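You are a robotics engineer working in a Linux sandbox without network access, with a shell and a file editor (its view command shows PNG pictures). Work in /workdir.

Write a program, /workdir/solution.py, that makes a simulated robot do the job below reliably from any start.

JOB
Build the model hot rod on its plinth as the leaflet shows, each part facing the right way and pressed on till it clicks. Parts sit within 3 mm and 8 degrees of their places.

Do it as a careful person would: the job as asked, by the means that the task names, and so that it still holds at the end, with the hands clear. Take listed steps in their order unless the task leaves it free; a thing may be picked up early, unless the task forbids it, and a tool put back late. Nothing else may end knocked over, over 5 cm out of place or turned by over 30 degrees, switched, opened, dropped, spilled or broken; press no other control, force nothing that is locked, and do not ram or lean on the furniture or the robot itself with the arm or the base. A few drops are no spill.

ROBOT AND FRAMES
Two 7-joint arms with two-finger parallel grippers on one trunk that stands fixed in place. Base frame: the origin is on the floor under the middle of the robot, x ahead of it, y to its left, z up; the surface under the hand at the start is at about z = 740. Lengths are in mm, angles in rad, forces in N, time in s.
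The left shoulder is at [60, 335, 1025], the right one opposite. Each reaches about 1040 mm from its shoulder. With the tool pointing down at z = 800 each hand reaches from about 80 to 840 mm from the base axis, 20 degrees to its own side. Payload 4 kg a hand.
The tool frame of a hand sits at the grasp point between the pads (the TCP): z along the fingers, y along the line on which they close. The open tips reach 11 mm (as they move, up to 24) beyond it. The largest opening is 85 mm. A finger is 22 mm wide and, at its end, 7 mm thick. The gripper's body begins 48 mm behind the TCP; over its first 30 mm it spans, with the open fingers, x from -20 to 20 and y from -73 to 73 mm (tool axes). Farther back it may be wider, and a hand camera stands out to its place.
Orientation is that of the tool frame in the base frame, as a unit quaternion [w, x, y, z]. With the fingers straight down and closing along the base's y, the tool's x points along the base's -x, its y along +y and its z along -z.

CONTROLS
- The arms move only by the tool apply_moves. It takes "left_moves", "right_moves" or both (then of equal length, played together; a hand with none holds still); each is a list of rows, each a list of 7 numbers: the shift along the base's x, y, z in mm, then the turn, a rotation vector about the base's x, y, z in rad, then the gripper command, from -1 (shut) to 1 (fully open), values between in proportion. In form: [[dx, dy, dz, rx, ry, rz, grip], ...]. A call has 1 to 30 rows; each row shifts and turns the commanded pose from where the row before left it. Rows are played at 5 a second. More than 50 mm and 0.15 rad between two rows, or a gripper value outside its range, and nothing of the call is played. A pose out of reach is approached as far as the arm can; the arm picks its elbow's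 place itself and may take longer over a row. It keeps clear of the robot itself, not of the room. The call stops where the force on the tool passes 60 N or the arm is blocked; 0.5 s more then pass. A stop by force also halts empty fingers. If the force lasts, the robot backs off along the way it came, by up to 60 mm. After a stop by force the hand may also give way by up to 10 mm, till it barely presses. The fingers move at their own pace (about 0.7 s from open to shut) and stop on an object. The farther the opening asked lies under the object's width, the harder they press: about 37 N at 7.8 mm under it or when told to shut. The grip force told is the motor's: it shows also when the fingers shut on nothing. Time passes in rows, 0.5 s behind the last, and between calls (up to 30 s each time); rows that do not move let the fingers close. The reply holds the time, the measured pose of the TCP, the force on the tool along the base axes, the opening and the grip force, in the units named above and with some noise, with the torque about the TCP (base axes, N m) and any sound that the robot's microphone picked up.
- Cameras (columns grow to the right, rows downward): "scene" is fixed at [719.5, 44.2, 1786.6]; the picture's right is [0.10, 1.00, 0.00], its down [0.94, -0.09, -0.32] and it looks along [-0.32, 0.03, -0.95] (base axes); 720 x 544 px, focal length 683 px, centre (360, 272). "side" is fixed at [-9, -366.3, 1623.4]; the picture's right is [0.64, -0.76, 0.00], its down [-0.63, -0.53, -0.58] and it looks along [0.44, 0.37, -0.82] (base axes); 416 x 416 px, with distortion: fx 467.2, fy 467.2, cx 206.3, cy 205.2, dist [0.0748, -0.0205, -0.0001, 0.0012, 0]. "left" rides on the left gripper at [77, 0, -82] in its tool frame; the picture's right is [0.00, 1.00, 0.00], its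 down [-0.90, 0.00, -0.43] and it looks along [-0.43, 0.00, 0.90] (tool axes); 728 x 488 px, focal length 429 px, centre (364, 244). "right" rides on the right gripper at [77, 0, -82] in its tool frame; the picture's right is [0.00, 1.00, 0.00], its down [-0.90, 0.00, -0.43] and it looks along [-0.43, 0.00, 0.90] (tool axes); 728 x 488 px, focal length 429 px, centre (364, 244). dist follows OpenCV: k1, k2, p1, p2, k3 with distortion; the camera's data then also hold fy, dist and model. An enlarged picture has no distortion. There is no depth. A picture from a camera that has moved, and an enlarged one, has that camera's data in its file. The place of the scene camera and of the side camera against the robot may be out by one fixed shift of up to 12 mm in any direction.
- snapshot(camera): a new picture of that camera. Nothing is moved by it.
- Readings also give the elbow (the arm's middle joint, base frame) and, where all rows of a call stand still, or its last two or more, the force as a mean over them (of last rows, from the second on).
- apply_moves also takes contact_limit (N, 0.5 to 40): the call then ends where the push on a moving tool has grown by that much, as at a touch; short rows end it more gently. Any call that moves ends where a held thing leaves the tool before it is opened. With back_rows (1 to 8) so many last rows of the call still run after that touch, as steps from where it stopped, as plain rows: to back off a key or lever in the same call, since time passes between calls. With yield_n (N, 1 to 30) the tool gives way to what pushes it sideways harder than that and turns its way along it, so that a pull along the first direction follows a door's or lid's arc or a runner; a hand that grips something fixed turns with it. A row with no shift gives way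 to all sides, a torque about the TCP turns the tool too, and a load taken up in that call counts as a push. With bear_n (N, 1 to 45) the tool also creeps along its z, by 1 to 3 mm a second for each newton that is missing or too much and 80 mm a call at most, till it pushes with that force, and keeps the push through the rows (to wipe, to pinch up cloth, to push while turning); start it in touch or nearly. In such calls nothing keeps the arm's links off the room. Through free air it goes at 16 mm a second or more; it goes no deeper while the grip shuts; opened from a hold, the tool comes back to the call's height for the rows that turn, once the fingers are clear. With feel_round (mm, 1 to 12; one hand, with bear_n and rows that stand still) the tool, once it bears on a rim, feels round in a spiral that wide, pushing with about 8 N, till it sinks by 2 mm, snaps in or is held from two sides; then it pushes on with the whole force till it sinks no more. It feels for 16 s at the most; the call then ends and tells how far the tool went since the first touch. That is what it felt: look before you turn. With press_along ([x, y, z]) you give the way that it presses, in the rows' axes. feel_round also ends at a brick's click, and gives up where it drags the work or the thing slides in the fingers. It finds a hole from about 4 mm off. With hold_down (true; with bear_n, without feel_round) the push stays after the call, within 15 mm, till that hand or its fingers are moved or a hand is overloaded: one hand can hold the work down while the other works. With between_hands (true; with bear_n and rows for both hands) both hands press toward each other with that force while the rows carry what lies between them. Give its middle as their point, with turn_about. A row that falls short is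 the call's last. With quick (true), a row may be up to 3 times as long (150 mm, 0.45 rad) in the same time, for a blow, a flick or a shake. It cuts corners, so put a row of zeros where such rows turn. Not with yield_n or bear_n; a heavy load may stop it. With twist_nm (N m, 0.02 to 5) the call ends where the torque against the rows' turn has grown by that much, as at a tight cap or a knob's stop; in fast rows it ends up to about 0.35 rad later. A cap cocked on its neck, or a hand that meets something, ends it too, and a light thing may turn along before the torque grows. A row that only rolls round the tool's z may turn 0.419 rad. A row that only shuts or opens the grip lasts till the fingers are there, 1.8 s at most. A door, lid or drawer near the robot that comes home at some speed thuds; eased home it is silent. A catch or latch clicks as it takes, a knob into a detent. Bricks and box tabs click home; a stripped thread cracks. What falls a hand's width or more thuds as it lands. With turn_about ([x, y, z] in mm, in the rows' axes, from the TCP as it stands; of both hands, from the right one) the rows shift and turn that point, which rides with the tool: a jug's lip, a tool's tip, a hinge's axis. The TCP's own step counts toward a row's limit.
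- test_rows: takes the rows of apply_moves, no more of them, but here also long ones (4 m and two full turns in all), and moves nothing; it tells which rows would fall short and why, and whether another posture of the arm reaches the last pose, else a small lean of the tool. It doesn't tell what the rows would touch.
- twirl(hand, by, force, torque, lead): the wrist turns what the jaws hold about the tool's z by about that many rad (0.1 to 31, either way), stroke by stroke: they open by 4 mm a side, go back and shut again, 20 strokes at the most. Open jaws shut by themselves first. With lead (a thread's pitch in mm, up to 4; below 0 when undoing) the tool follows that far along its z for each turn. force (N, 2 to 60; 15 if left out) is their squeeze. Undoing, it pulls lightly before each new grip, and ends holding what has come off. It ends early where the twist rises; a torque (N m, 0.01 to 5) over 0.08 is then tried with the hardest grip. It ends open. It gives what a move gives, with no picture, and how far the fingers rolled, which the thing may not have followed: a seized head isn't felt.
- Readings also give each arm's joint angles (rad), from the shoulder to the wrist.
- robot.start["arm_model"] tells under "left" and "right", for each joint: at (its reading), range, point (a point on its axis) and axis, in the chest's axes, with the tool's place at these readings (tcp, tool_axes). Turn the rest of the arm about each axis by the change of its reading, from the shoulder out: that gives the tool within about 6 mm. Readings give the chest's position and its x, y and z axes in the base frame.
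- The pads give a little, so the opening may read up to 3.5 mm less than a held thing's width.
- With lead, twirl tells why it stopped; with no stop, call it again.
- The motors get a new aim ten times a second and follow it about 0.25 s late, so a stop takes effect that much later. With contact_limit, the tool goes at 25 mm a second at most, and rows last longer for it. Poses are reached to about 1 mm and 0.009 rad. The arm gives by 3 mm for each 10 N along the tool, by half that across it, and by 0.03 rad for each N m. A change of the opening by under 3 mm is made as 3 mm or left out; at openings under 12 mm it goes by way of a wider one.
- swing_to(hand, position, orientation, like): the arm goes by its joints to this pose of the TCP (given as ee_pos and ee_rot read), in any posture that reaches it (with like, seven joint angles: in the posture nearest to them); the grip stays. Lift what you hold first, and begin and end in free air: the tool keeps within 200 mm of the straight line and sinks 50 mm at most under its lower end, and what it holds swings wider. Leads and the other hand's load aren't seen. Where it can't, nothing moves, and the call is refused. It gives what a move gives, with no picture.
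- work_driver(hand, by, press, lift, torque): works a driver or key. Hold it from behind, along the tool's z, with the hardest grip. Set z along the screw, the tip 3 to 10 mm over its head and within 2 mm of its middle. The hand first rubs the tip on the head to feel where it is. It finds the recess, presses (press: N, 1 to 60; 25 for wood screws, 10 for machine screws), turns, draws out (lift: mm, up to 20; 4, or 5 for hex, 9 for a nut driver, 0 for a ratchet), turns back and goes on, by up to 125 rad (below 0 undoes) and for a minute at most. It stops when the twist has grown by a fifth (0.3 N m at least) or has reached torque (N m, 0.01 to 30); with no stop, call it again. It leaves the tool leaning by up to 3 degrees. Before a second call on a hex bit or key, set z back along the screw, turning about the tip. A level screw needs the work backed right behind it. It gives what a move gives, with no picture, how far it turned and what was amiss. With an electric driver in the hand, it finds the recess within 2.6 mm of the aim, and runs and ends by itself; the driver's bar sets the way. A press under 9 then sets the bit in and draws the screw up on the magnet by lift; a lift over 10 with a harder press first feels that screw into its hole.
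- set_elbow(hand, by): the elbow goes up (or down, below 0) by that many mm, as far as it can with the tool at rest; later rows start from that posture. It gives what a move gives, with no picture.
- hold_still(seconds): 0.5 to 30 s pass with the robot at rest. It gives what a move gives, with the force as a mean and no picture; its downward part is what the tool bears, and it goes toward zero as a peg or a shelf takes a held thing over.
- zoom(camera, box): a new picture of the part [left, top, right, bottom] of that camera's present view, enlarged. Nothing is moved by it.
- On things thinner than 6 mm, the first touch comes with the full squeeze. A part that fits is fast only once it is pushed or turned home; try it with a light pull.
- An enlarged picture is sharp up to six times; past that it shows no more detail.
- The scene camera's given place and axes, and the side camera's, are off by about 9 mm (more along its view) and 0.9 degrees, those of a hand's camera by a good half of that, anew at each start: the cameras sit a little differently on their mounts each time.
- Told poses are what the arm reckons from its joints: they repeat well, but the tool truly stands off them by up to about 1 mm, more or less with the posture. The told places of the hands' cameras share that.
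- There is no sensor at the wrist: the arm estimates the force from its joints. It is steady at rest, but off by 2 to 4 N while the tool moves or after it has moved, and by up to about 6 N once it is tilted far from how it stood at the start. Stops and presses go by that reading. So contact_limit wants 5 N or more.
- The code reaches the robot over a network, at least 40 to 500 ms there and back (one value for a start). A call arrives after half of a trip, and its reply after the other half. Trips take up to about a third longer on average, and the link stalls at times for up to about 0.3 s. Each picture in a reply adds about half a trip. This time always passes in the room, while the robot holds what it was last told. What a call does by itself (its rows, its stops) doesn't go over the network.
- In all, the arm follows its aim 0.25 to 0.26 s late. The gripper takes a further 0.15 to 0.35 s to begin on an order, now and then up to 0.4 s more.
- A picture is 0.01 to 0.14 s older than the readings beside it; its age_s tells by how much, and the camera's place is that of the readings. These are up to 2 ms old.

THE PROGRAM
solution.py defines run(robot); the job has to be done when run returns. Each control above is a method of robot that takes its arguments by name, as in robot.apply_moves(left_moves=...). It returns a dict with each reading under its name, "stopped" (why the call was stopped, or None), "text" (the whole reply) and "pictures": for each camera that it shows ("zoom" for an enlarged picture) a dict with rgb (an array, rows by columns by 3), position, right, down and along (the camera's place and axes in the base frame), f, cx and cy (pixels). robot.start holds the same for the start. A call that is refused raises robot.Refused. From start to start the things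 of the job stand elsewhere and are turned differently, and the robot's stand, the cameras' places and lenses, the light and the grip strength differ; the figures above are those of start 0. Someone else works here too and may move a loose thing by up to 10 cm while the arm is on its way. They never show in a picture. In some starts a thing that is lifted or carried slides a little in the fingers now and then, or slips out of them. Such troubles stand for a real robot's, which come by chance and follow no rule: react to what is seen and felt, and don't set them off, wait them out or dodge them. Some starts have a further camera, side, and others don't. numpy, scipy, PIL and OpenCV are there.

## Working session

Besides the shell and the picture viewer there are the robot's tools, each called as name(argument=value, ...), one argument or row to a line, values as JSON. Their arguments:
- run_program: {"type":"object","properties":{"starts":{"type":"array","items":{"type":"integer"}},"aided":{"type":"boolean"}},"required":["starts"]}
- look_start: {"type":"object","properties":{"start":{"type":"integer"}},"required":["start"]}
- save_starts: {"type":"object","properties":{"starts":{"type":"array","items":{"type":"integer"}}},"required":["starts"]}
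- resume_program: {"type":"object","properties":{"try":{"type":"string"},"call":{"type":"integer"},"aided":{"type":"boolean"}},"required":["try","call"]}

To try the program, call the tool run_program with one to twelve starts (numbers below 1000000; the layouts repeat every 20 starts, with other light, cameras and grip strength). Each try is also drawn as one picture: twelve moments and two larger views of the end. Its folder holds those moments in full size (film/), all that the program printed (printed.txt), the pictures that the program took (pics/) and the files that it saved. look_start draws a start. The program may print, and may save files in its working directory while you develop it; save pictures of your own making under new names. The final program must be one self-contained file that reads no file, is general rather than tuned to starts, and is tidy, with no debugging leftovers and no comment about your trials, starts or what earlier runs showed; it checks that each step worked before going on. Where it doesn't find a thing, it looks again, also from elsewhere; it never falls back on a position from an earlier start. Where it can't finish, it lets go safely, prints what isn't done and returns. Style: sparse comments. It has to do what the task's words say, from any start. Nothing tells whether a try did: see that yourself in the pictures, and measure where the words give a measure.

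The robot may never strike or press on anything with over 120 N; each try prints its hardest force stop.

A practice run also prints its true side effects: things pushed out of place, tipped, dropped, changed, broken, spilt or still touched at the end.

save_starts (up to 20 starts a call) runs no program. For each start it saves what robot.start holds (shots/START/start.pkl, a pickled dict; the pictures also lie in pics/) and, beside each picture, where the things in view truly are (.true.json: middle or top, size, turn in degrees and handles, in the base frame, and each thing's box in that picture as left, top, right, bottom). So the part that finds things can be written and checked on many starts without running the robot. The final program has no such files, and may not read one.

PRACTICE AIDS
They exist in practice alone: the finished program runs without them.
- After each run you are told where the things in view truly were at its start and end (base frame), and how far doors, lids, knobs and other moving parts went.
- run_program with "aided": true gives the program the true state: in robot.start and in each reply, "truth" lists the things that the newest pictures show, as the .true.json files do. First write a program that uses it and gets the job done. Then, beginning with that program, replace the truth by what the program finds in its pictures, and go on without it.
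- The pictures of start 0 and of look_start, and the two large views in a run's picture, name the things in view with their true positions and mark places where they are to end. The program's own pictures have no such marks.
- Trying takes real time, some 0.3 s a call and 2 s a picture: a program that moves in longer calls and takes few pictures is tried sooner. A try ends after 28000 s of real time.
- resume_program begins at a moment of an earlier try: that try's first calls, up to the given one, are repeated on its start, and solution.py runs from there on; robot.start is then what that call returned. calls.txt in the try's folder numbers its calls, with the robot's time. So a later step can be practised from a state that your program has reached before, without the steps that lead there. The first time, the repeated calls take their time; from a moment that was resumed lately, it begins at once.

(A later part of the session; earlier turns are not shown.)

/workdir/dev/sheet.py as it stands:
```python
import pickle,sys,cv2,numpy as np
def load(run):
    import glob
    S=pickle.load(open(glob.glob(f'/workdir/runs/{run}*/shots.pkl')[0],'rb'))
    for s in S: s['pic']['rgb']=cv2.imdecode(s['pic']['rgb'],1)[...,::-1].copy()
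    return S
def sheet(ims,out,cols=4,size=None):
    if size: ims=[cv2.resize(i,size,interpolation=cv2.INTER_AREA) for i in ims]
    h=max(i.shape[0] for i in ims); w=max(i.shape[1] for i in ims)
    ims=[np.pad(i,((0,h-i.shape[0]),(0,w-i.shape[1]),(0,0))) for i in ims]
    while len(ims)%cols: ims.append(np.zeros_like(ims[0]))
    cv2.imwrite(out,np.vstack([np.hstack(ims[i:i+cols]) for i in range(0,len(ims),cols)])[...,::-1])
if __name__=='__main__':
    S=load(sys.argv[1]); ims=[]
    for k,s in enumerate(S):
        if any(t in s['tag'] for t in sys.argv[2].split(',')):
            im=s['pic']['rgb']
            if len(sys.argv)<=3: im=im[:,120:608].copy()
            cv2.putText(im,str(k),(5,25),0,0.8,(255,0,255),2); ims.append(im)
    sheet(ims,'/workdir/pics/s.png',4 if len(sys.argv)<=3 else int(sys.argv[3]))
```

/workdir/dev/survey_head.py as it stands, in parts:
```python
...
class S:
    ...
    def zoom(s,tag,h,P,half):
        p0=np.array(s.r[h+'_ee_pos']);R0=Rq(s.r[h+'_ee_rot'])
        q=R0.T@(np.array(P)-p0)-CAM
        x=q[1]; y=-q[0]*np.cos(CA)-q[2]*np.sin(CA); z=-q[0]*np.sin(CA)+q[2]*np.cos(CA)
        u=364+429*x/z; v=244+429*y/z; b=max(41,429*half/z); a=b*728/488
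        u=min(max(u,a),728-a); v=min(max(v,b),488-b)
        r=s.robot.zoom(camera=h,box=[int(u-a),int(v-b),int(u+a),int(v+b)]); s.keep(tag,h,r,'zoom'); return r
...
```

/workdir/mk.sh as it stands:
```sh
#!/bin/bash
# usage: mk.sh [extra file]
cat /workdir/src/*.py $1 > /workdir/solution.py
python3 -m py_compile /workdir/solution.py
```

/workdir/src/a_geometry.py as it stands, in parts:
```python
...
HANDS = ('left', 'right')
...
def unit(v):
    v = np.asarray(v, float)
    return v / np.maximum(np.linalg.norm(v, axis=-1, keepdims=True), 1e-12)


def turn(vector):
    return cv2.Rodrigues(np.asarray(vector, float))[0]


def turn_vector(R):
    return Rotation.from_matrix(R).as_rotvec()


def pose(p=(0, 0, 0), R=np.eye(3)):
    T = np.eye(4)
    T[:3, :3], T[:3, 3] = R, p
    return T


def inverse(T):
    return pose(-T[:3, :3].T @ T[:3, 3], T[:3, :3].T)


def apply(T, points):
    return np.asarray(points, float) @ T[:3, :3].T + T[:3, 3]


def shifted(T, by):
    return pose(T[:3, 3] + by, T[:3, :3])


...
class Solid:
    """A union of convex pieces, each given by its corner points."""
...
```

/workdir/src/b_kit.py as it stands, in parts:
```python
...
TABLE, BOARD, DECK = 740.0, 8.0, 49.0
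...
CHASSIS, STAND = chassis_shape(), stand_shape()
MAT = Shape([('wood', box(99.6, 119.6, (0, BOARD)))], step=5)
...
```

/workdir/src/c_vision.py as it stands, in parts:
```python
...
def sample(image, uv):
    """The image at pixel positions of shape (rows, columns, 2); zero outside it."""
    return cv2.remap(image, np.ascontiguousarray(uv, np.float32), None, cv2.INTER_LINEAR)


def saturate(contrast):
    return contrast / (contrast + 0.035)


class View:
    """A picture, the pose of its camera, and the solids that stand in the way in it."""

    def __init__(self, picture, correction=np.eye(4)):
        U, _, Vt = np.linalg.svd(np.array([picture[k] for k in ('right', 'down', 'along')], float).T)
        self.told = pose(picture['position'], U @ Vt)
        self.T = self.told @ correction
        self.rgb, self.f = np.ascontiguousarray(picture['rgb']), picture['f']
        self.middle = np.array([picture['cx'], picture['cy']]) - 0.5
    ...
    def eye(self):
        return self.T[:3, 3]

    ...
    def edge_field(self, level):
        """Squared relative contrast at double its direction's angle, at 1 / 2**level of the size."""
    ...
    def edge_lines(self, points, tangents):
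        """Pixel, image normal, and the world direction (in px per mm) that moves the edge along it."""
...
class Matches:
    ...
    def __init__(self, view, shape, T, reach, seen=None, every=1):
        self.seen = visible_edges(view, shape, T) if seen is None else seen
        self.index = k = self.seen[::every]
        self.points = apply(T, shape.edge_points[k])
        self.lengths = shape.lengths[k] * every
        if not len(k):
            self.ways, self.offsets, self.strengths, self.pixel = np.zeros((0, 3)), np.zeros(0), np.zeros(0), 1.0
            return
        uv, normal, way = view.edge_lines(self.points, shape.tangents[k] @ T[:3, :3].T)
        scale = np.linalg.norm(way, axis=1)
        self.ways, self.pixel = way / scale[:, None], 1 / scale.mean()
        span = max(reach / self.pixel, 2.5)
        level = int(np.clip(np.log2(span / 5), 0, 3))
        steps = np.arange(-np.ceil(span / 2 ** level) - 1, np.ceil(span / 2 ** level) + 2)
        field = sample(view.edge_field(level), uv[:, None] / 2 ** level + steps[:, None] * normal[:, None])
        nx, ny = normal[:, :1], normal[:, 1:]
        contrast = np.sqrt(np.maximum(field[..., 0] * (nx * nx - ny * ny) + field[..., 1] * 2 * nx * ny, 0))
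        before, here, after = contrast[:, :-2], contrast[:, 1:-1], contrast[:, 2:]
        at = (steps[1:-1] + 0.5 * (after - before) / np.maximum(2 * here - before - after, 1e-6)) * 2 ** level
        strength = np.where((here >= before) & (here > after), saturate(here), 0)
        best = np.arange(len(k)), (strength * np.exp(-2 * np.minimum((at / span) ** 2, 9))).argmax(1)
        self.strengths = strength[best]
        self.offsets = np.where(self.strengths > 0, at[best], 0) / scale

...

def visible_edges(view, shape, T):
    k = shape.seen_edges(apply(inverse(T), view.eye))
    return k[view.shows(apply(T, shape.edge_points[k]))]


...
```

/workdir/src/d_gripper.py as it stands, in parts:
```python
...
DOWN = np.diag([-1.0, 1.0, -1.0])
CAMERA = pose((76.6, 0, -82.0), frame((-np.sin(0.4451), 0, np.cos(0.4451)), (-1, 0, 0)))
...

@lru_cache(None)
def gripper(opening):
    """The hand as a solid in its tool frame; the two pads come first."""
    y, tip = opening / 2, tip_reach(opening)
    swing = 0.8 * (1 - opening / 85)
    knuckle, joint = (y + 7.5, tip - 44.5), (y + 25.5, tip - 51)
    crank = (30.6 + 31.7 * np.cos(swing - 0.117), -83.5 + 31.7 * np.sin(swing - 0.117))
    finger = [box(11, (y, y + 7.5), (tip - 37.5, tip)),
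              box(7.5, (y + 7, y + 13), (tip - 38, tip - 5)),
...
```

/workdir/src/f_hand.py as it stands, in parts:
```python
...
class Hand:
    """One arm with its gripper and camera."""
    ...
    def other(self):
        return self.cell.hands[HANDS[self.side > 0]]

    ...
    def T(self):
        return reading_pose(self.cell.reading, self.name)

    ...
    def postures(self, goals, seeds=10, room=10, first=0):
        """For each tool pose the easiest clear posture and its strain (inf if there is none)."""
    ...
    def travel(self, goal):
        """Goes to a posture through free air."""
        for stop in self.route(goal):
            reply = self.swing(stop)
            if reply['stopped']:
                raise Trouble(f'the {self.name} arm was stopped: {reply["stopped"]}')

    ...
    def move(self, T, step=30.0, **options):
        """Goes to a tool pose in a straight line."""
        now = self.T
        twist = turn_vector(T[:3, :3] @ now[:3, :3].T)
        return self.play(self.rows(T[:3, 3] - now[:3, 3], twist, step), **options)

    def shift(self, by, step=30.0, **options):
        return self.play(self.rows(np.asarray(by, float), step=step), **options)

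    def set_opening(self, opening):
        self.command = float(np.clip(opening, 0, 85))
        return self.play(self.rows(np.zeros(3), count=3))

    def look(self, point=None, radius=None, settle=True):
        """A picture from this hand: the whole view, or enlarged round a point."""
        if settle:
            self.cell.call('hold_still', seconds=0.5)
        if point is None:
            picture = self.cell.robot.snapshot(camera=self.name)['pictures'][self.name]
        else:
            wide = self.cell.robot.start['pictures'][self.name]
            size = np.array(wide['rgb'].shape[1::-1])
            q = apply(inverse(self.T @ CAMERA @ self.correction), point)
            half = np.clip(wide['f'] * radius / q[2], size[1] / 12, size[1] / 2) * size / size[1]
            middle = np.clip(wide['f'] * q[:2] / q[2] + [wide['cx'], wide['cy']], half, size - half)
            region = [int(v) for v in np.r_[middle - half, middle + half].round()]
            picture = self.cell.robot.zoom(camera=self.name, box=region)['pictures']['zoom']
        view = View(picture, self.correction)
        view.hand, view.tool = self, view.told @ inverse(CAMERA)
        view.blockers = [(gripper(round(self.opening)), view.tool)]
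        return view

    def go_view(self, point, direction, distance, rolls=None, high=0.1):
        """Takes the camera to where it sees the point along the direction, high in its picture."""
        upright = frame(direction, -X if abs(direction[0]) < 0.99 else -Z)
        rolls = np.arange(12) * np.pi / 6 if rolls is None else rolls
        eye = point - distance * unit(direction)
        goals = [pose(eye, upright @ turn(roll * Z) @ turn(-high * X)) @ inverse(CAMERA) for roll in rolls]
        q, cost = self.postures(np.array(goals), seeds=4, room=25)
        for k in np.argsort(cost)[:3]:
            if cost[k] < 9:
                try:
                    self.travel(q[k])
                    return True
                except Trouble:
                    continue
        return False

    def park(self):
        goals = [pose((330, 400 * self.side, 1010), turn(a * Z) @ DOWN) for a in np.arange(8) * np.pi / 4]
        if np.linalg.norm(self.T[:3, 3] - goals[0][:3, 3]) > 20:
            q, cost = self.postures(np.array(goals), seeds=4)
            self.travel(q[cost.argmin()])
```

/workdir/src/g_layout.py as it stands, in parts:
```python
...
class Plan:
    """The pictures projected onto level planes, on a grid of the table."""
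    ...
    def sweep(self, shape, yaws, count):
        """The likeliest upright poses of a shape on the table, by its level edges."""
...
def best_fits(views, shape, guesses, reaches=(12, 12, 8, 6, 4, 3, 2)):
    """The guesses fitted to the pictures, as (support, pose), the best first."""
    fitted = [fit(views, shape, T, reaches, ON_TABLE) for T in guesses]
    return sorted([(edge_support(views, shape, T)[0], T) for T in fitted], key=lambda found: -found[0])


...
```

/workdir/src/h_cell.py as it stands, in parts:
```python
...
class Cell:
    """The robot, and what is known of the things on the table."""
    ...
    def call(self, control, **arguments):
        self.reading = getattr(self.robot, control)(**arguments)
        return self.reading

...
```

View /workdir/runs/007_start0/film.png

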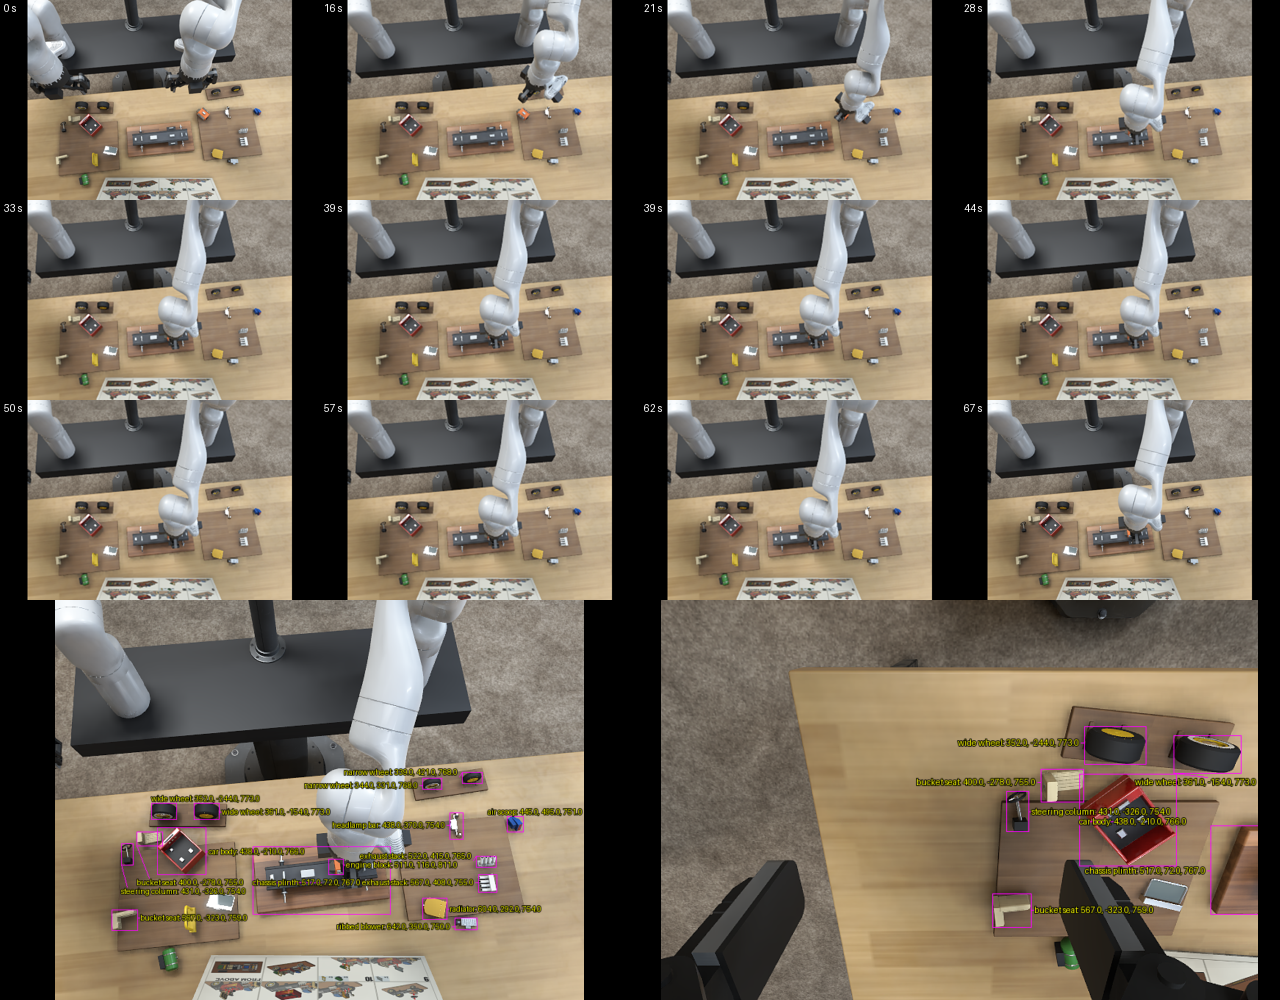

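```bash
cd /workdir; cat > dev/xh.py <<'EOF'

def show(tag,r,h,ref=None):
    p=np.array(r[h+'_ee_pos'])-(0 if ref is None else ref[:3,3])
    extra={k:v for k,v in r.items() if not k.startswith(('left','right','chest','stopped')) and k not in('text','pictures','truth','time_s')}
    print(tag,p.round(1),'F',r[h+'_ft_force'],'w',r[h+'_grip_width'],(r['stopped'] or '')[:60],extra or '')
def yawpose(p,deg): return pose(p,turn(Z*np.radians(deg)))
def go(h,T):
    q,c=h.postures(T,first=15); assert np.isfinite(c[0]),'no posture'
    h.travel(q[0]); h.move(T)
EOF
cat > dev/x1.py <<'EOF'
def run(robot):
    c=Cell(robot); c.stand=yawpose((671,48,740),-5); c.plinth=yawpose((520.2,69.8,740),-90)
    L=c.hands['left']; c.hands['right'].park()
    still=lambda:c.call('hold_still',seconds=.5)
    E=yawpose((435,259,748),-139)@pose((-3,0,0))
    G=pose((0,0,36),DOWN)   # tool in part
    L.set_opening(62)
    go(L,shifted(E@G,90*Z)); L.move(E@G); L.set_opening(0); L.shift(100*Z)
    P=c.plinth@pose((-48,0,DECK))@G
    go(L,shifted(P,80*Z))
    for k in range(4): show('hover',L.move(shifted(P,9*Z)),'left',P)
    for k in range(14): show('down',L.shift(-Z),'left',P)
    for k in range(8): show('up',L.shift(Z),'left',P)
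    L.set_opening(60); L.shift(120*Z)
    W=pose((344,331,767.5),turn(np.radians(3)*Z))
    G=pose((0,0,17),DOWN)
    go(L,shifted(W@G,90*Z)); L.move(W@G); show('grip',L.set_opening(0),'left',W@G); L.shift(100*Z)
    P=c.plinth@pose((-87.8,33.5+6,37.8),turn(np.pi/2*Z))@G
    go(L,shifted(P,100*Z+15*X))
    for k in range(2): show('hover',L.move(shifted(P,13*X)),'left',P)
    for k in range(11): show('in',L.shift(-2*X),'left',P)
    L.set_opening(60); L.shift(120*Z)
EOF
cat dev/xh.py dev/x1.py > /tmp/x.py; ./mk.sh /tmp/x.py
```

```text
(no output)
```

run_program(
  starts=[0],
  aided=true,
)

```text
start 0: the program ran to its end; ended at 98 s after 63 calls; force stops 0; side effects: none; picture: runs/008_start0/film.png
truly, at the start (base frame, mm): chassis plinth middle [520.0, 70.0, 767.0], turned -90.0 degrees; narrow wheel middle [339.0, 421.0, 768.0], turned -87.0 degrees; narrow wheel middle [344.0, 331.0, 768.0], turned -87.0 degrees; wide wheel middle [361.0, -154.0, 773.0], turned -96.0 degrees; wide wheel middle [352.0, -244.0, 773.0], turned -96.0 degrees; engine block middle [435.0, 259.0, 766.0], turned -139.0 degrees; ribbed blower middle [642.0, 350.0, 750.0], turned 82.0 degrees; air scoop middle [445.0, 495.0, 751.0], turned -164.0 degrees; radiator middle [604.0, 292.0, 754.0], turned -126.0 degrees; headlamp bar middle [438.0, 370.0, 754.0], turned 88.0 degrees; exhaust stack middle [522.0, 415.0, 765.0], turned 90.0 degrees; exhaust stack middle [567.0, 408.0, 755.0], turned -1.0 degrees; car body middle [438.0, -210.0, 766.0], turned 43.0 degrees; bucket seat middle [567.0, -323.0, 759.0], turned -173.0 degrees; bucket seat middle [400.0, -278.0, 755.0], turned -12.0 degrees; steering column middle [431.0, -326.0, 754.0], turned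 -89.0 degrees
truly, at the end (base frame, mm): chassis plinth middle [506.0, 68.0, 767.0], turned -85.0 degrees; narrow wheel middle [339.0, 420.0, 768.0], turned -87.0 degrees; narrow wheel middle [549.0, 157.0, 776.0], turned -89.0 degrees; wide wheel middle [361.0, -154.0, 773.0], turned -96.0 degrees; wide wheel middle [352.0, -244.0, 773.0], turned -96.0 degrees; engine block middle [503.0, 113.0, 807.0], turned -85.0 degrees; ribbed blower middle [642.0, 350.0, 750.0], turned 82.0 degrees; air scoop middle [445.0, 495.0, 751.0], turned -164.0 degrees; radiator middle [604.0, 292.0, 754.0], turned -125.0 degrees; headlamp bar middle [438.0, 370.0, 754.0], turned 88.0 degrees; exhaust stack middle [522.0, 415.0, 765.0], turned 90.0 degrees; exhaust stack middle [567.0, 408.0, 755.0], turned -1.0 degrees; car body middle [438.0, -210.0, 766.0], turned 43.0 degrees; bucket seat middle [567.0, -323.0, 759.0], turned -173.0 degrees; bucket seat middle [400.0, -278.0, 755.0], turned -12.0 degrees; steering column middle [431.0, -326.0, 754.0], turned -89.0 degrees
hover [-0.2  0.5  9. ] F [0.3, 1.1, -0.8] w 42.4  
hover [ 0.1 -0.5  9. ] F [1.2, 0.3, -0.1] w 42.4  
hover [ 0.  -0.3  9.3] F [2.5, -1.5, -0.5] w 42.4  
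hover [ 0.  -0.3  9.3] F [2.2, -1.4, -0.5] w 42.4  
down [-0.2 -0.2  8.1] F [1.5, -1.0, -0.7] w 42.4  
down [ 0.  -0.1  7.1] F [1.3, -0.9, -0.4] w 42.4  
down [ 0.2 -0.3  6. ] F [1.3, -0.6, -0.9] w 42.4  
down [-0.2  0.   4.8] F [0.9, -0.3, -0.4] w 42.4  
down [-0.1 -0.3  4. ] F [0.8, -0.1, 1.5] w 42.4  
down [-0.1 -0.3  3.9] F [0.6, -1.6, 3.1] w 42.4  
down [-0.1 -0.3  3.8] F [0.1, -2.0, 4.9] w 42.4  
down [ 0.1 -0.4  0.6] F [1.5, -4.5, -0.2] w 42.4  
down [ 0.1 -0.4  0.4] F [0.9, -4.1, 2.5] w 42.4  
down [ 0.1 -0.3  0.4] F [1.0, -3.9, 2.3] w 42.4  
down [ 0.1 -0.3  0.3] F [0.4, -3.8, 4.4] w 42.4  
down [ 0.1 -0.3  0.3] F [-0.2, -3.6, 6.1] w 42.4  
down [ 0.2 -0.3  0.2] F [-0.6, -3.2, 8.0] w 42.4  
down [ 0.4 -0.3  0.2] F [-1.2, -2.8, 10.0] w 42.4  
up [ 0.4 -0.3  0.2] F [-0.7, -3.1, 8.0] w 42.4  
up [ 0.4 -0.3  0.2] F [-0.4, -3.6, 6.4] w 42.4  
up [ 0.4 -0.3  0.3] F [0.2, -3.8, 4.5] w 42.4  
up [ 0.4 -0.3  0.3] F [0.9, -4.0, 2.8] w 42.4  
up [ 0.4 -0.3  0.4] F [1.3, -4.3, 1.0] w 42.4  
up [ 0.4 -0.3  0.4] F [1.4, -4.2, 1.0] w 42.4  
up [-0.2  0.3  1.2] F [1.0, -2.1, -0.2] w 42.4  
up [-0.3  0.2  2.7] F [0.9, -0.6, -0.2] w 42.4  
grip [ 0.2 -0.6  0.9] F [0.4, -0.5, 0.7] w 39.2  
hover [12.8 -0.1 -0.6] F [0.4, -1.5, -0.3] w 39.2  
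hover [12.9  0.2  0.3] F [0.7, -2.1, -0.6] w 39.2  
in [10.9  0.2  0.5] F [1.0, -0.7, -0.1] w 39.2  
in [9.3 0.5 0.3] F [0.3, -0.9, -0.4] w 39.2  
in [7.9 0.7 0.2] F [2.1, 0.5, 0.6] w 39.2  
in [5.5 0.9 0.2] F [2.4, 0.9, 0.1] w 39.2  
in [4.3 0.9 0.5] F [2.7, -0.1, -0.5] w 39.2  
in [2.1 1.1 0.7] F [3.1, 0.7, -0.6] w 39.2  
in [-0.1  1.   0.4] F [2.8, 0.4, 0.3] w 39.2  
in [-1.8  0.9  0.8] F [2.9, -0.1, 0.1] w 39.2  
in [-4.2  0.7  0.4] F [3.4, -0.3, -1.4] w 39.2  
in [-5.6  0.4  0.4] F [2.6, 0.6, -0.8] w 39.2  
in [-8.1 -0.1  0.5] F [1.5, -0.3, -0.6] w 39.2
```

```bash
cd /workdir; sed -n 1,36p runs/008_start0/calls.txt | tr '\n' ';'
cat > dev/x1.py <<'EOF'
def run(robot):
    c=Cell(robot); c.stand=yawpose((671,48,740),-5); c.plinth=yawpose((520.2,69.8,740),-90)
    L=c.hands['left']; L.command=0
    P=c.plinth@pose((-48,0,DECK))@pose((0,0,36),DOWN)
    for k in range(10):
        r=L.shift(-Z); show('down',r,'left',P)
        if 'click' in r['text']: print(r['text']); break
    for k in range(10): show('up',L.shift(2*Z),'left',P)
EOF
cat dev/xh.py dev/x1.py > /tmp/x.py; ./mk.sh /tmp/x.py
```

```text
1 3.3 s swing_to;2 4.9 s apply_moves;3 15.9 s swing_to;4 17.3 s swing_to;5 18.1 s apply_moves;6 19.4 s apply_moves;7 21.2 s apply_moves;8 22.8 s apply_moves;9 24.3 s swing_to;10 28.1 s swing_to;11 29.0 s apply_moves;12 30.4 s apply_moves;13 31.2 s apply_moves;14 32.1 s apply_moves;15 32.9 s apply_moves;16 33.8 s apply_moves;17 34.6 s apply_moves;18 35.5 s apply_moves;19 36.4 s apply_moves;20 37.2 s apply_moves;21 38.1 s apply_moves;22 38.9 s apply_moves;23 39.8 s apply_moves;24 40.6 s apply_moves;25 41.5 s apply_moves;26 42.3 s apply_moves;27 43.2 s apply_moves;28 44.0 s apply_moves;29 44.9 s apply_moves;30 45.8 s apply_moves;31 46.6 s apply_moves;32 47.5 s apply_moves;33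 48.3 s apply_moves;34 49.2 s apply_moves;35 50.0 s apply_moves;36 50.9 s apply_moves;
```

resume_program(
  try="008_start0",
  call=29,
  aided=true,
)

```text
start 0: the program ran to its end; ended at 62 s after 20 calls; force stops 0; side effects: rod engine is still touched; picture: runs/009_start0/film.png
truly, at the start (base frame, mm): chassis plinth middle [520.0, 70.0, 767.0], turned -90.0 degrees; narrow wheel middle [339.0, 421.0, 768.0], turned -87.0 degrees; narrow wheel middle [344.0, 331.0, 768.0], turned -87.0 degrees; wide wheel middle [361.0, -154.0, 773.0], turned -96.0 degrees; wide wheel middle [352.0, -244.0, 773.0], turned -96.0 degrees; engine block middle [435.0, 259.0, 766.0], turned -139.0 degrees; ribbed blower middle [642.0, 350.0, 750.0], turned 82.0 degrees; air scoop middle [445.0, 495.0, 751.0], turned -164.0 degrees; radiator middle [604.0, 292.0, 754.0], turned -126.0 degrees; headlamp bar middle [438.0, 370.0, 754.0], turned 88.0 degrees; exhaust stack middle [522.0, 415.0, 765.0], turned 90.0 degrees; exhaust stack middle [567.0, 408.0, 755.0], turned -1.0 degrees; car body middle [438.0, -210.0, 766.0], turned 43.0 degrees; bucket seat middle [567.0, -323.0, 759.0], turned -173.0 degrees; bucket seat middle [400.0, -278.0, 755.0], turned -12.0 degrees; steering column middle [431.0, -326.0, 754.0], turned -89.0 degrees
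truly, at the end (base frame, mm): chassis plinth middle [520.0, 73.0, 771.0], turned -90.0 degrees; narrow wheel middle [339.0, 421.0, 768.0], turned -87.0 degrees; narrow wheel middle [344.0, 331.0, 768.0], turned -87.0 degrees; wide wheel middle [361.0, -154.0, 773.0], turned -96.0 degrees; wide wheel middle [352.0, -244.0, 773.0], turned -96.0 degrees; engine block middle [521.0, 116.0, 812.0], turned -90.0 degrees; ribbed blower middle [642.0, 350.0, 750.0], turned 82.0 degrees; air scoop middle [445.0, 495.0, 751.0], turned -164.0 degrees; radiator middle [604.0, 292.0, 754.0], turned -125.0 degrees; headlamp bar middle [438.0, 370.0, 754.0], turned 88.0 degrees; exhaust stack middle [522.0, 415.0, 765.0], turned 90.0 degrees; exhaust stack middle [567.0, 408.0, 755.0], turned -1.0 degrees; car body middle [438.0, -210.0, 766.0], turned 43.0 degrees; bucket seat middle [567.0, -323.0, 759.0], turned -173.0 degrees; bucket seat middle [400.0, -278.0, 755.0], turned -12.0 degrees; steering column middle [431.0, -326.0, 754.0], turned -89.0 degrees
down [ 0.2 -0.2  0.2] F [-1.7, -2.6, 11.6] w 42.4  
down [ 0.2 -0.2  0.1] F [-2.5, -2.5, 13.5] w 42.4  
down [ 0.2 -0.2  0.1] F [-2.9, -2.2, 15.4] w 42.4  
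down [ 0.2 -0.2  0.1] F [-3.3, -1.8, 17.0] w 42.4  
down [ 0.2 -0.2  0. ] F [-3.9, -1.7, 18.8] w 42.4  
down [ 0.  -0.4 -1. ] F [-4.4, -0.9, 18.8] w 42.0  {'heard': 'snap'}
down [ 0.  -0.4 -1. ] F [-4.7, -0.4, 20.9] w 42.0  
down [ 0.  -0.4 -1.1] F [-5.2, -0.1, 22.5] w 42.0  
down [-0.1 -0.5 -2.1] F [-5.5, 0.3, 22.4] w 42.0  
down [ 0.1 -0.5 -2.9] F [-5.5, -0.3, 22.5] w 42.0  
up [ 0.1 -0.5 -2.9] F [-4.4, -0.8, 18.9] w 42.0  
up [ 0.1 -0.5 -2.9] F [-3.3, -1.5, 15.3] w 42.0  
up [ 0.1 -0.5 -2.9] F [-2.5, -2.0, 12.0] w 42.0  
up [ 0.2 -0.5 -2.9] F [-1.4, -2.6, 8.0] w 42.0  
up [ 0.1 -0.5 -2.9] F [0.1, -3.3, 4.0] w 42.0  
up [ 0.2 -0.5 -2.9] F [0.2, -3.4, 1.0] w 42.0  
up [ 0.   1.1 -3. ] F [1.2, -0.7, -3.2] w 42.0  
up [-0.3  1.2 -0.8] F [0.3, -0.1, -6.2] w 42.0  
up [-0.1  0.   1.2] F [0.6, 0.2, -6.6] w 42.0  
up [0.4 0.2 3. ] F [0.9, 0.7, -5.6] w 42.0
```

```bash
cd /workdir; python3 - <<'EOF'
import re
def sub(f,a,b):
    s=open(f).read(); assert a in s,(f,a); open(f,'w').write(s.replace(a,b))
sub('src/d_gripper.py','''@lru_cache(None)
def gripper_points''','''@lru_cache(None)
def fingers(opening):
    """What the hand's own camera can see of it."""
    return Solid(gripper(opening).pieces[:13])


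@lru_cache(None)
def gripper_points''')
s=open('src/f_hand.py').read()
a=s.index('    def look('); b=s.index('    def go_view(')
s=s[:a]+'''    def zoom(self, point, radius, tiles):
        """The view round a point, put together from tiles x tiles enlarged pictures."""
        wide = self.cell.robot.start['pictures'][self.name]
        size = np.array(wide['rgb'].shape[1::-1])
        q = apply(inverse(self.T @ CAMERA @ self.correction), point)
        eighths = np.clip(np.ceil(16 * wide['f'] * radius / q[2] / size[1] / tiles), 1, 8 // tiles)
        tile = (size * eighths / 8).astype(int)
        middle = wide['f'] * q[:2] / q[2] + [wide['cx'], wide['cy']]
        corner = np.clip(middle - tile * tiles / 2, 0, size - tile * tiles).astype(int)
        boxes = [[np.r_[corner + tile * (i, j), corner + tile * (i + 1, j + 1)].tolist() for i in range(tiles)]
                 for j in range(tiles)]
        grid = [[self.cell.robot.zoom(camera=self.name, box=b)['pictures']['zoom'] for b in row] for row in boxes]
        return dict(grid[0][0], rgb=np.vstack([np.hstack([p['rgb'] for p in row]) for row in grid]))

    def look(self, point=None, radius=None, tiles=1, settle=True):
        """A picture from this hand: the whole view, or enlarged round a point."""
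        if settle:
            self.cell.call('hold_still', seconds=0.5)
        if point is None:
            picture = self.cell.robot.snapshot(camera=self.name)['pictures'][self.name]
        else:
            picture = self.zoom(point, radius, tiles)
        view = View(picture, self.correction)
        view.hand, view.tool = self, self.T
        view.blockers = [(fingers(round(self.opening)), self.T)]
        return view

'''+s[b:]
open('src/f_hand.py','w').write(s)
sub('src/c_vision.py','''def visible_edges(''','''def slide_onto(view, shape, T, reach):
    """The shift of the shape across the line of sight, within reach, that suits the picture best."""
    k = visible_edges(view, shape, T)
    if len(k) < 10:
        return np.zeros(3)
    uv, normal, way = view.edge_lines(apply(T, shape.edge_points[k]), shape.tangents[k] @ T[:3, :3].T)
    scale = np.linalg.norm(way, axis=1).mean()
    level = int(np.clip(np.log2(reach * scale / 10), 0, 3))
    steps = np.arange(-np.ceil(reach * scale / 2 ** level), np.ceil(reach * scale / 2 ** level) + 1)
    shifts = np.stack(np.meshgrid(steps, steps), -1).reshape(-1, 2)
    field = sample(view.edge_field(level), uv[:, None] / 2 ** level + shifts)
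    scores = shape.lengths[k] @ saturate(contrast_along(field, normal))
    return view.T[:3, :2] @ shifts[scores.argmax()] * 2 ** level / scale


def visible_edges(''')
sub('src/c_vision.py','''        nx, ny = normal[:, :1], normal[:, 1:]
        contrast = np.sqrt(np.maximum(field[..., 0] * (nx * nx - ny * ny) + field[..., 1] * 2 * nx * ny, 0))
''','''        contrast = contrast_along(field, normal)
''')
sub('src/c_vision.py','''class View:''','''def contrast_along(field, normal):
    nx, ny = normal[:, :1], normal[:, 1:]
    return np.sqrt(np.maximum(field[..., 0] * (nx * nx - ny * ny) + field[..., 1] * 2 * nx * ny, 0))


class View:''')
EOF
cat > dev/rec.py <<'EOF'

import pickle,time
_REC=[]; _TAG=['']
_look=Hand.look
def _rec_look(self,*a,**k):
    v=_look(self,*a,**k)
    R=v.told[:3,:3]
    _REC.append(dict(tag=_TAG[0],hand=self.name,tool=v.tool,opening=self.opening,corr=self.correction.copy(),time=self.cell.reading['time_s'],q={h:self.cell.hands[h].q for h in HANDS},
        held=(self.held.kind.name if self.held else None,self.hold),
        pic=dict(rgb=cv2.imencode('.jpg',v.rgb[...,::-1],[1,96])[1],position=v.told[:3,3],right=R[:,0],down=R[:,1],along=R[:,2],f=v.f,cx=v.middle[0]+.5,cy=v.middle[1]+.5)))
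    v.number=len(_REC)-1
    return v
Hand.look=_rec_look
def _save(): pickle.dump(_REC,open('shots.pkl','wb'))
EOF
cat > dev/x1.py <<'EOF'
def aim(tilt,az): return np.array([np.sin(tilt)*np.cos(az),np.sin(tilt)*np.sin(az),-np.cos(tilt)])
def run(robot):
    t0=time.time(); c=Cell(robot); views=[]
    for h in c.hands.values():
        _TAG[0]='start'; views.append(h.look(settle=False))
    for h in c.hands.values():
        h.other.park()
        for target,d in (((560,40+40*h.side),(0.55,-0.25*h.side,-1)),((480,40+310*h.side),(0.35,0,-1))):
            ok=h.go_view(np.r_[target,TABLE],unit(d),480,rolls=[0,np.pi]); _TAG[0]='over'; views.append(h.look()); print(h.name,ok,h.q.round(1),c.reading['time_s'])
    plan=Plan(views)
    r=best_fits(views,CHASSIS,plan.sweep(CHASSIS,np.radians(np.arange(0,360,4)),6)); c.plinth=r[0][1]; print('plinth',[round(s,2) for s,_ in r],c.plinth[:3,3].round(1),np.degrees(turn_vector(c.plinth[:3,:3])).round(1))
    r=best_fits(views,STAND,plan.sweep(STAND,np.radians(np.arange(-30,31,3)),4)); c.stand=r[0][1]; print('stand',[round(s,2) for s,_ in r],c.stand[:3,3].round(1),np.degrees(turn_vector(c.stand[:3,:3])).round(1))
    mats=best_fits(views,MAT,plan.sweep(MAT,np.radians(np.arange(-6,7,3)),6)); print([(round(s,2),T[:2,3].round().tolist()) for s,T in mats])
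    print('real',time.time()-t0)
    for h in list(c.hands.values())[::-1]:
        h.other.park()
        for tilt,az,roll in ((0.65,-np.pi/2,0),(0.6,0,np.pi),(0.45,np.pi/2,np.pi/2),(0.15,np.pi,-np.pi/2)):
            ok=h.go_view(apply(c.plinth,(0,0,40)),aim(tilt,az*h.side),300,rolls=roll+np.array([0,.5,-.5,1,-1])); _TAG[0]='cal'; h.look(); h.look(apply(c.plinth,(0,0,40)),110,2,False); print(h.name,ok,h.q.round(1),c.reading['time_s'])
        M=[T for s,T in mats if (T[1,3]-40)*h.side>0][0]
        for tilt,az in ((0.55,0.7),(0.0,0),(0.55,-1.2)):
            ok=h.go_view(apply(M,(0,0,15)),aim(tilt,az*h.side),440,rolls=np.array([0,.3,-.3,np.pi,np.pi+.3,np.pi-.3])); _TAG[0]='mat'; h.look(apply(M,(0,0,15)),185,2); print(h.name,ok,h.q.round(1),c.reading['time_s'])
    _save(); print('real',time.time()-t0)
EOF
cat dev/rec.py dev/x1.py > /tmp/x.py; ./mk.sh /tmp/x.py
```

```text
(no output)
```

run_program(
  starts=[0,6],
  aided=true,
)

```text
start 0: the program ran to its end; ended at 165 s after 118 calls; force stops 0; side effects: none; picture: runs/010_start0/film.png
truly, at the start (base frame, mm): chassis plinth middle [520.0, 70.0, 767.0], turned -90.0 degrees; narrow wheel middle [339.0, 421.0, 768.0], turned -87.0 degrees; narrow wheel middle [344.0, 331.0, 768.0], turned -87.0 degrees; wide wheel middle [361.0, -154.0, 773.0], turned -96.0 degrees; wide wheel middle [352.0, -244.0, 773.0], turned -96.0 degrees; engine block middle [435.0, 259.0, 766.0], turned -139.0 degrees; ribbed blower middle [642.0, 350.0, 750.0], turned 82.0 degrees; air scoop middle [445.0, 495.0, 751.0], turned -164.0 degrees; radiator middle [604.0, 292.0, 754.0], turned -126.0 degrees; headlamp bar middle [438.0, 370.0, 754.0], turned 88.0 degrees; exhaust stack middle [522.0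, 415.0, 765.0], turned 90.0 degrees; exhaust stack middle [567.0, 408.0, 755.0], turned -1.0 degrees; car body middle [438.0, -210.0, 766.0], turned 43.0 degrees; bucket seat middle [567.0, -323.0, 759.0], turned -173.0 degrees; bucket seat middle [400.0, -278.0, 755.0], turned -12.0 degrees; steering column middle [431.0, -326.0, 754.0], turned -89.0 degrees
truly, at the end (base frame, mm): chassis plinth middle [520.0, 70.0, 767.0], turned -90.0 degrees; narrow wheel middle [339.0, 421.0, 768.0], turned -87.0 degrees; narrow wheel middle [344.0, 331.0, 768.0], turned -87.0 degrees; wide wheel middle [361.0, -154.0, 773.0], turned -96.0 degrees; wide wheel middle [352.0, -244.0, 773.0], turned -96.0 degrees; engine block middle [435.0, 259.0, 766.0], turned -139.0 degrees; ribbed blower middle [642.0, 350.0, 750.0], turned 82.0 degrees; air scoop middle [445.0, 495.0, 751.0], turned -164.0 degrees; radiator middle [604.0, 292.0, 754.0], turned -126.0 degrees; headlamp bar middle [438.0, 370.0, 754.0], turned 88.0 degrees; exhaust stack middle [522.0, 415.0, 765.0], turned 90.0 degrees; exhaust stack middle [567.0, 408.0, 755.0], turned -1.0 degrees; car body middle [438.0, -210.0, 766.0], turned 43.0 degrees; bucket seat middle [567.0, -323.0, 759.0], turned -173.0 degrees; bucket seat middle [400.0, -278.0, 755.0], turned -12.0 degrees; steering column middle [431.0, -326.0, 754.0], turned -89.0 degrees
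left True [-0.8  0.3 -1.4  1.7  0.1  1.1  2.6] 7.7
left True [-1.2  0.4 -1.6  1.6  0.4  1.6  2.7] 11.2
right True [-0.3  0.2 -0.9  1.6  0.1  1.1  2.5] 18.5
right True [-0.8  0.3 -1.3  1.5  0.2  1.5  2.7] 22.2
plinth [np.float64(0.21), np.float64(0.19), np.float64(0.19), np.float64(0.19), np.float64(0.18), np.float64(0.18)] [520.9  76.7 738.2] [  0.    0.1 -91.8]
stand [np.float64(0.27), np.float64(0.12), np.float64(0.11), np.float64(0.1)] [665.7  39.  738.1] [-0.1 -0.1 -6.1]
[(np.float64(0.32), [528.0, 362.0]), (np.float64(0.21), [559.0, 124.0]), (np.float64(0.18), [559.0, 97.0]), (np.float64(0.17), [559.0, 37.0]), (np.float64(0.17), [559.0, 60.0]), (np.float64(0.17), [559.0, 7.0])]
real 19.728352785110474
right True [ 0.4  0.3 -0.1  2.   2.6 -0.4  2.6] 44.7
right True [ 0.7  0.3 -0.2  1.9  0.4  0.4  1.1] 55.1
right False [ 0.7  0.3 -0.2  1.9  0.4  0.4  1.1] 57.4
right True [ 0.3  0.8 -0.3  1.  -0.2  1.3  1.1] 63.1
right True [ 1.1  0.6 -0.4  1.3 -2.1 -1.5  1.9] 77.0
right True [ 0.5  0.5 -0.5  1.1 -2.6 -1.4  2.1] 81.5
right True [-0.9  0.4 -1.7  2.1 -2.3 -0.6  1.4] 88.0
left True [-0.9  0.7 -1.4  2.1 -2.4 -0.5  1.7] 105.3
left True [-0.2  0.4 -1.   2.  -2.6 -0.7 -1.5] 117.7
left True [ 0.3  0.8 -0.6  1.1 -2.7 -1.5 -2.5] 123.6
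left True [ 0.3  0.7 -0.7  1.3 -2.5 -1.4  1.5] 138.3
left True [ 0.3  0.3 -0.5  1.6 -2.6 -1.5 -0.5] 147.5
left True [-1.2  0.5 -1.7  1.7 -2.4 -1.2  2.6] 159.3
left True [-1.8  1.  -1.9  1.9 -2.5 -1.1  2.6] 163.7
real 84.59034609794617

start 6: the program ran to its end; ended at 206 s after 120 calls; force stops 0; side effects: none; picture: runs/010_start6/film.png
truly, at the start (base frame, mm): chassis plinth middle [364.0, 14.0, 767.0], turned -42.0 degrees; narrow wheel middle [246.0, 312.0, 768.0], turned -74.0 degrees; narrow wheel middle [272.0, 225.0, 768.0], turned -74.0 degrees; wide wheel middle [266.0, -248.0, 773.0], turned -83.0 degrees; wide wheel middle [277.0, -337.0, 773.0], turned -83.0 degrees; engine block middle [367.0, 240.0, 766.0], turned -92.0 degrees; ribbed blower middle [375.0, 303.0, 758.0], turned -130.0 degrees; air scoop middle [341.0, 435.0, 757.0], turned 12.0 degrees; radiator middle [441.0, 204.0, 754.0], turned -96.0 degrees; headlamp bar middle [506.0, 232.0, 754.0], turned -158.0 degrees; exhaust stack middle [489.0, 379.0, 755.0], turned -180.0 degrees; exhaust stack middle [306.0, 263.0, 747.0], turned -64.0 degrees; car body middle [380.0, -205.0, 766.0], turned -90.0 degrees; bucket seat middle [486.0, -371.0, 759.0], turned -106.0 degrees; bucket seat middle [428.0, -347.0, 759.0], turned -78.0 degrees; steering column middle [355.0, -342.0, 758.0], turned -169.0 degrees
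truly, at the end (base frame, mm): chassis plinth middle [364.0, 14.0, 767.0], turned -42.0 degrees; narrow wheel middle [246.0, 312.0, 768.0], turned -74.0 degrees; narrow wheel middle [272.0, 225.0, 768.0], turned -74.0 degrees; wide wheel middle [266.0, -248.0, 773.0], turned -83.0 degrees; wide wheel middle [277.0, -337.0, 773.0], turned -83.0 degrees; engine block middle [367.0, 240.0, 766.0], turned -92.0 degrees; ribbed blower middle [375.0, 303.0, 758.0], turned -130.0 degrees; air scoop middle [341.0, 435.0, 757.0], turned 12.0 degrees; radiator middle [441.0, 204.0, 754.0], turned -96.0 degrees; headlamp bar middle [506.0, 232.0, 754.0], turned -158.0 degrees; exhaust stack middle [489.0, 379.0, 755.0], turned -180.0 degrees; exhaust stack middle [306.0, 263.0, 747.0], turned -64.0 degrees; car body middle [380.0, -205.0, 766.0], turned -90.0 degrees; bucket seat middle [486.0, -371.0, 759.0], turned -106.0 degrees; bucket seat middle [428.0, -347.0, 759.0], turned -78.0 degrees; steering column middle [355.0, -342.0, 758.0], turned -169.0 degrees
left True [-0.8  0.3 -1.4  1.7  0.1  1.1  2.6] 8.5
left True [-1.2  0.4 -1.6  1.6  0.4  1.6  2.7] 12.6
right True [-0.2  0.2 -0.9  1.6  0.1  1.1  2.5] 20.4
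right True [-0.8  0.3 -1.3  1.5  0.2  1.5  2.7] 24.6
plinth [np.float64(0.31), np.float64(0.2), np.float64(0.19), np.float64(0.17), np.float64(0.16), np.float64(0.14)] [368.   14.2 744.9] [ -0.   -0.1 -42.9]
stand [np.float64(0.22), np.float64(0.17), np.float64(0.17), np.float64(0.17)] [565.4  70.8 741.5] [-0.2 -0.2 -5.6]
[(np.float64(0.39), [435.0, 309.0]), (np.float64(0.3), [424.0, -267.0]), (np.float64(0.25), [677.0, 146.0]), (np.float64(0.19), [449.0, -267.0]), (np.float64(0.17), [676.0, 121.0]), (np.float64(0.17), [662.0, -27.0])]
real 18.591463804244995
right True [-0.6  0.4 -1.5  2.2 -2.6 -0.6  0.9] 48.3
right True [ 0.3  0.2 -0.9  2.  -2.6 -0.8 -2. ] 61.1
right False [ 0.3  0.2 -0.9  2.  -2.6 -0.8 -2. ] 64.6
right True [-0.   0.5 -1.2  1.8 -2.6 -1.   2.4] 81.7
right True [ 1.1  0.2 -0.6  2.2 -2.4 -1.5  0.9] 90.4
right True [ 1.7 -0.6  0.8  2.  -2.5 -1.3  2.5] 99.2
right True [-1.9  0.2 -0.8  2.1 -0.7  1.3  1.6] 115.4
left True [-0.7  0.6 -1.7  2.2 -2.4 -0.7  0.7] 133.9
left True [ 0.1  0.2 -1.1  2.1 -2.6 -0.7 -1.9] 145.8
left True [ 0.5  0.8 -0.8  1.2 -2.7 -1.6 -2.3] 152.9
left True [ 0.6  0.5 -0.7  1.5 -2.6 -1.4  1.2] 167.5
left True [ 0.4  0.3 -0.6  1.7 -2.7 -1.6 -0.8] 177.7
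left True [-1.2  0.5 -2.1  1.9 -2.4 -1.4  1.9] 189.3
left True [-1.8  0.3 -0.7  2.  -0.6  1.3  1.6] 203.9
real 99.06544780731201
```

```bash
cd /workdir; cat >> dev/lib.py <<'EOF'
class H_:
    def __init__(s,name): s.name=name; s.correction=np.eye(4)
def loadv(run,tags=None):
    S=load(run); hands={h:H_(h) for h in HANDS}; out=[]
    for k,s in enumerate(S):
        if tags and not any(s['tag'].startswith(t) for t in tags): continue
        v=View(s['pic'],s['corr']); v.hand=hands[s['hand']]; v.tool=s['tool']; v.tag=s['tag']; v.number=k; v.rec=s
        v.blockers=[(fingers(round(s['opening'])),s['tool'])]; out.append(v)
    return out,hands
EOF
cat > /tmp/t.py <<'EOF'
import sys; sys.path.insert(0,'/workdir/dev')
from lib import *
V,H=loadv('010_start0')
print([(v.number,v.tag,v.hand.name[0],tuple(v.size)) for v in V])
sheet([v.rgb for v in V if v.tag=='over' or (v.tag=='cal' and v.size[0]<800)],'pics/s.png',4,(400,268))
sheet([v.rgb for v in V if v.tag=='mat'][:1],'pics/s1.png',1)
EOF
python3 /tmp/t.py
```

```text
[(0, 'start', 'l', (np.int64(728), np.int64(488))), (1, 'start', 'r', (np.int64(728), np.int64(488))), (2, 'over', 'l', (np.int64(728), np.int64(488))), (3, 'over', 'l', (np.int64(728), np.int64(488))), (4, 'over', 'r', (np.int64(728), np.int64(488))), (5, 'over', 'r', (np.int64(728), np.int64(488))), (6, 'cal', 'r', (np.int64(728), np.int64(488))), (7, 'cal', 'r', (np.int64(1456), np.int64(976))), (8, 'cal', 'r', (np.int64(728), np.int64(488))), (9, 'cal', 'r', (np.int64(1456), np.int64(976))), (10, 'cal', 'r', (np.int64(728), np.int64(488))), (11, 'cal', 'r', (np.int64(1456), np.int64(976))), (12, 'cal', 'r', (np.int64(728), np.int64(488))), (13, 'cal', 'r', (np.int64(1456), np.int64(976))), (14, 'mat', 'r', (np.int64(1456), np.int64(976))), (15, 'mat',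 'r', (np.int64(1456), np.int64(976))), (16, 'mat', 'r', (np.int64(1456), np.int64(976))), (17, 'cal', 'l', (np.int64(728), np.int64(488))), (18, 'cal', 'l', (np.int64(1456), np.int64(976))), (19, 'cal', 'l', (np.int64(728), np.int64(488))), (20, 'cal', 'l', (np.int64(1456), np.int64(976))), (21, 'cal', 'l', (np.int64(728), np.int64(488))), (22, 'cal', 'l', (np.int64(1456), np.int64(976))), (23, 'cal', 'l', (np.int64(728), np.int64(488))), (24, 'cal', 'l', (np.int64(1456), np.int64(976))), (25, 'mat', 'l', (np.int64(1456), np.int64(976))), (26, 'mat', 'l', (np.int64(1456), np.int64(976))), (27, 'mat', 'l', (np.int64(1456), np.int64(976)))]
```

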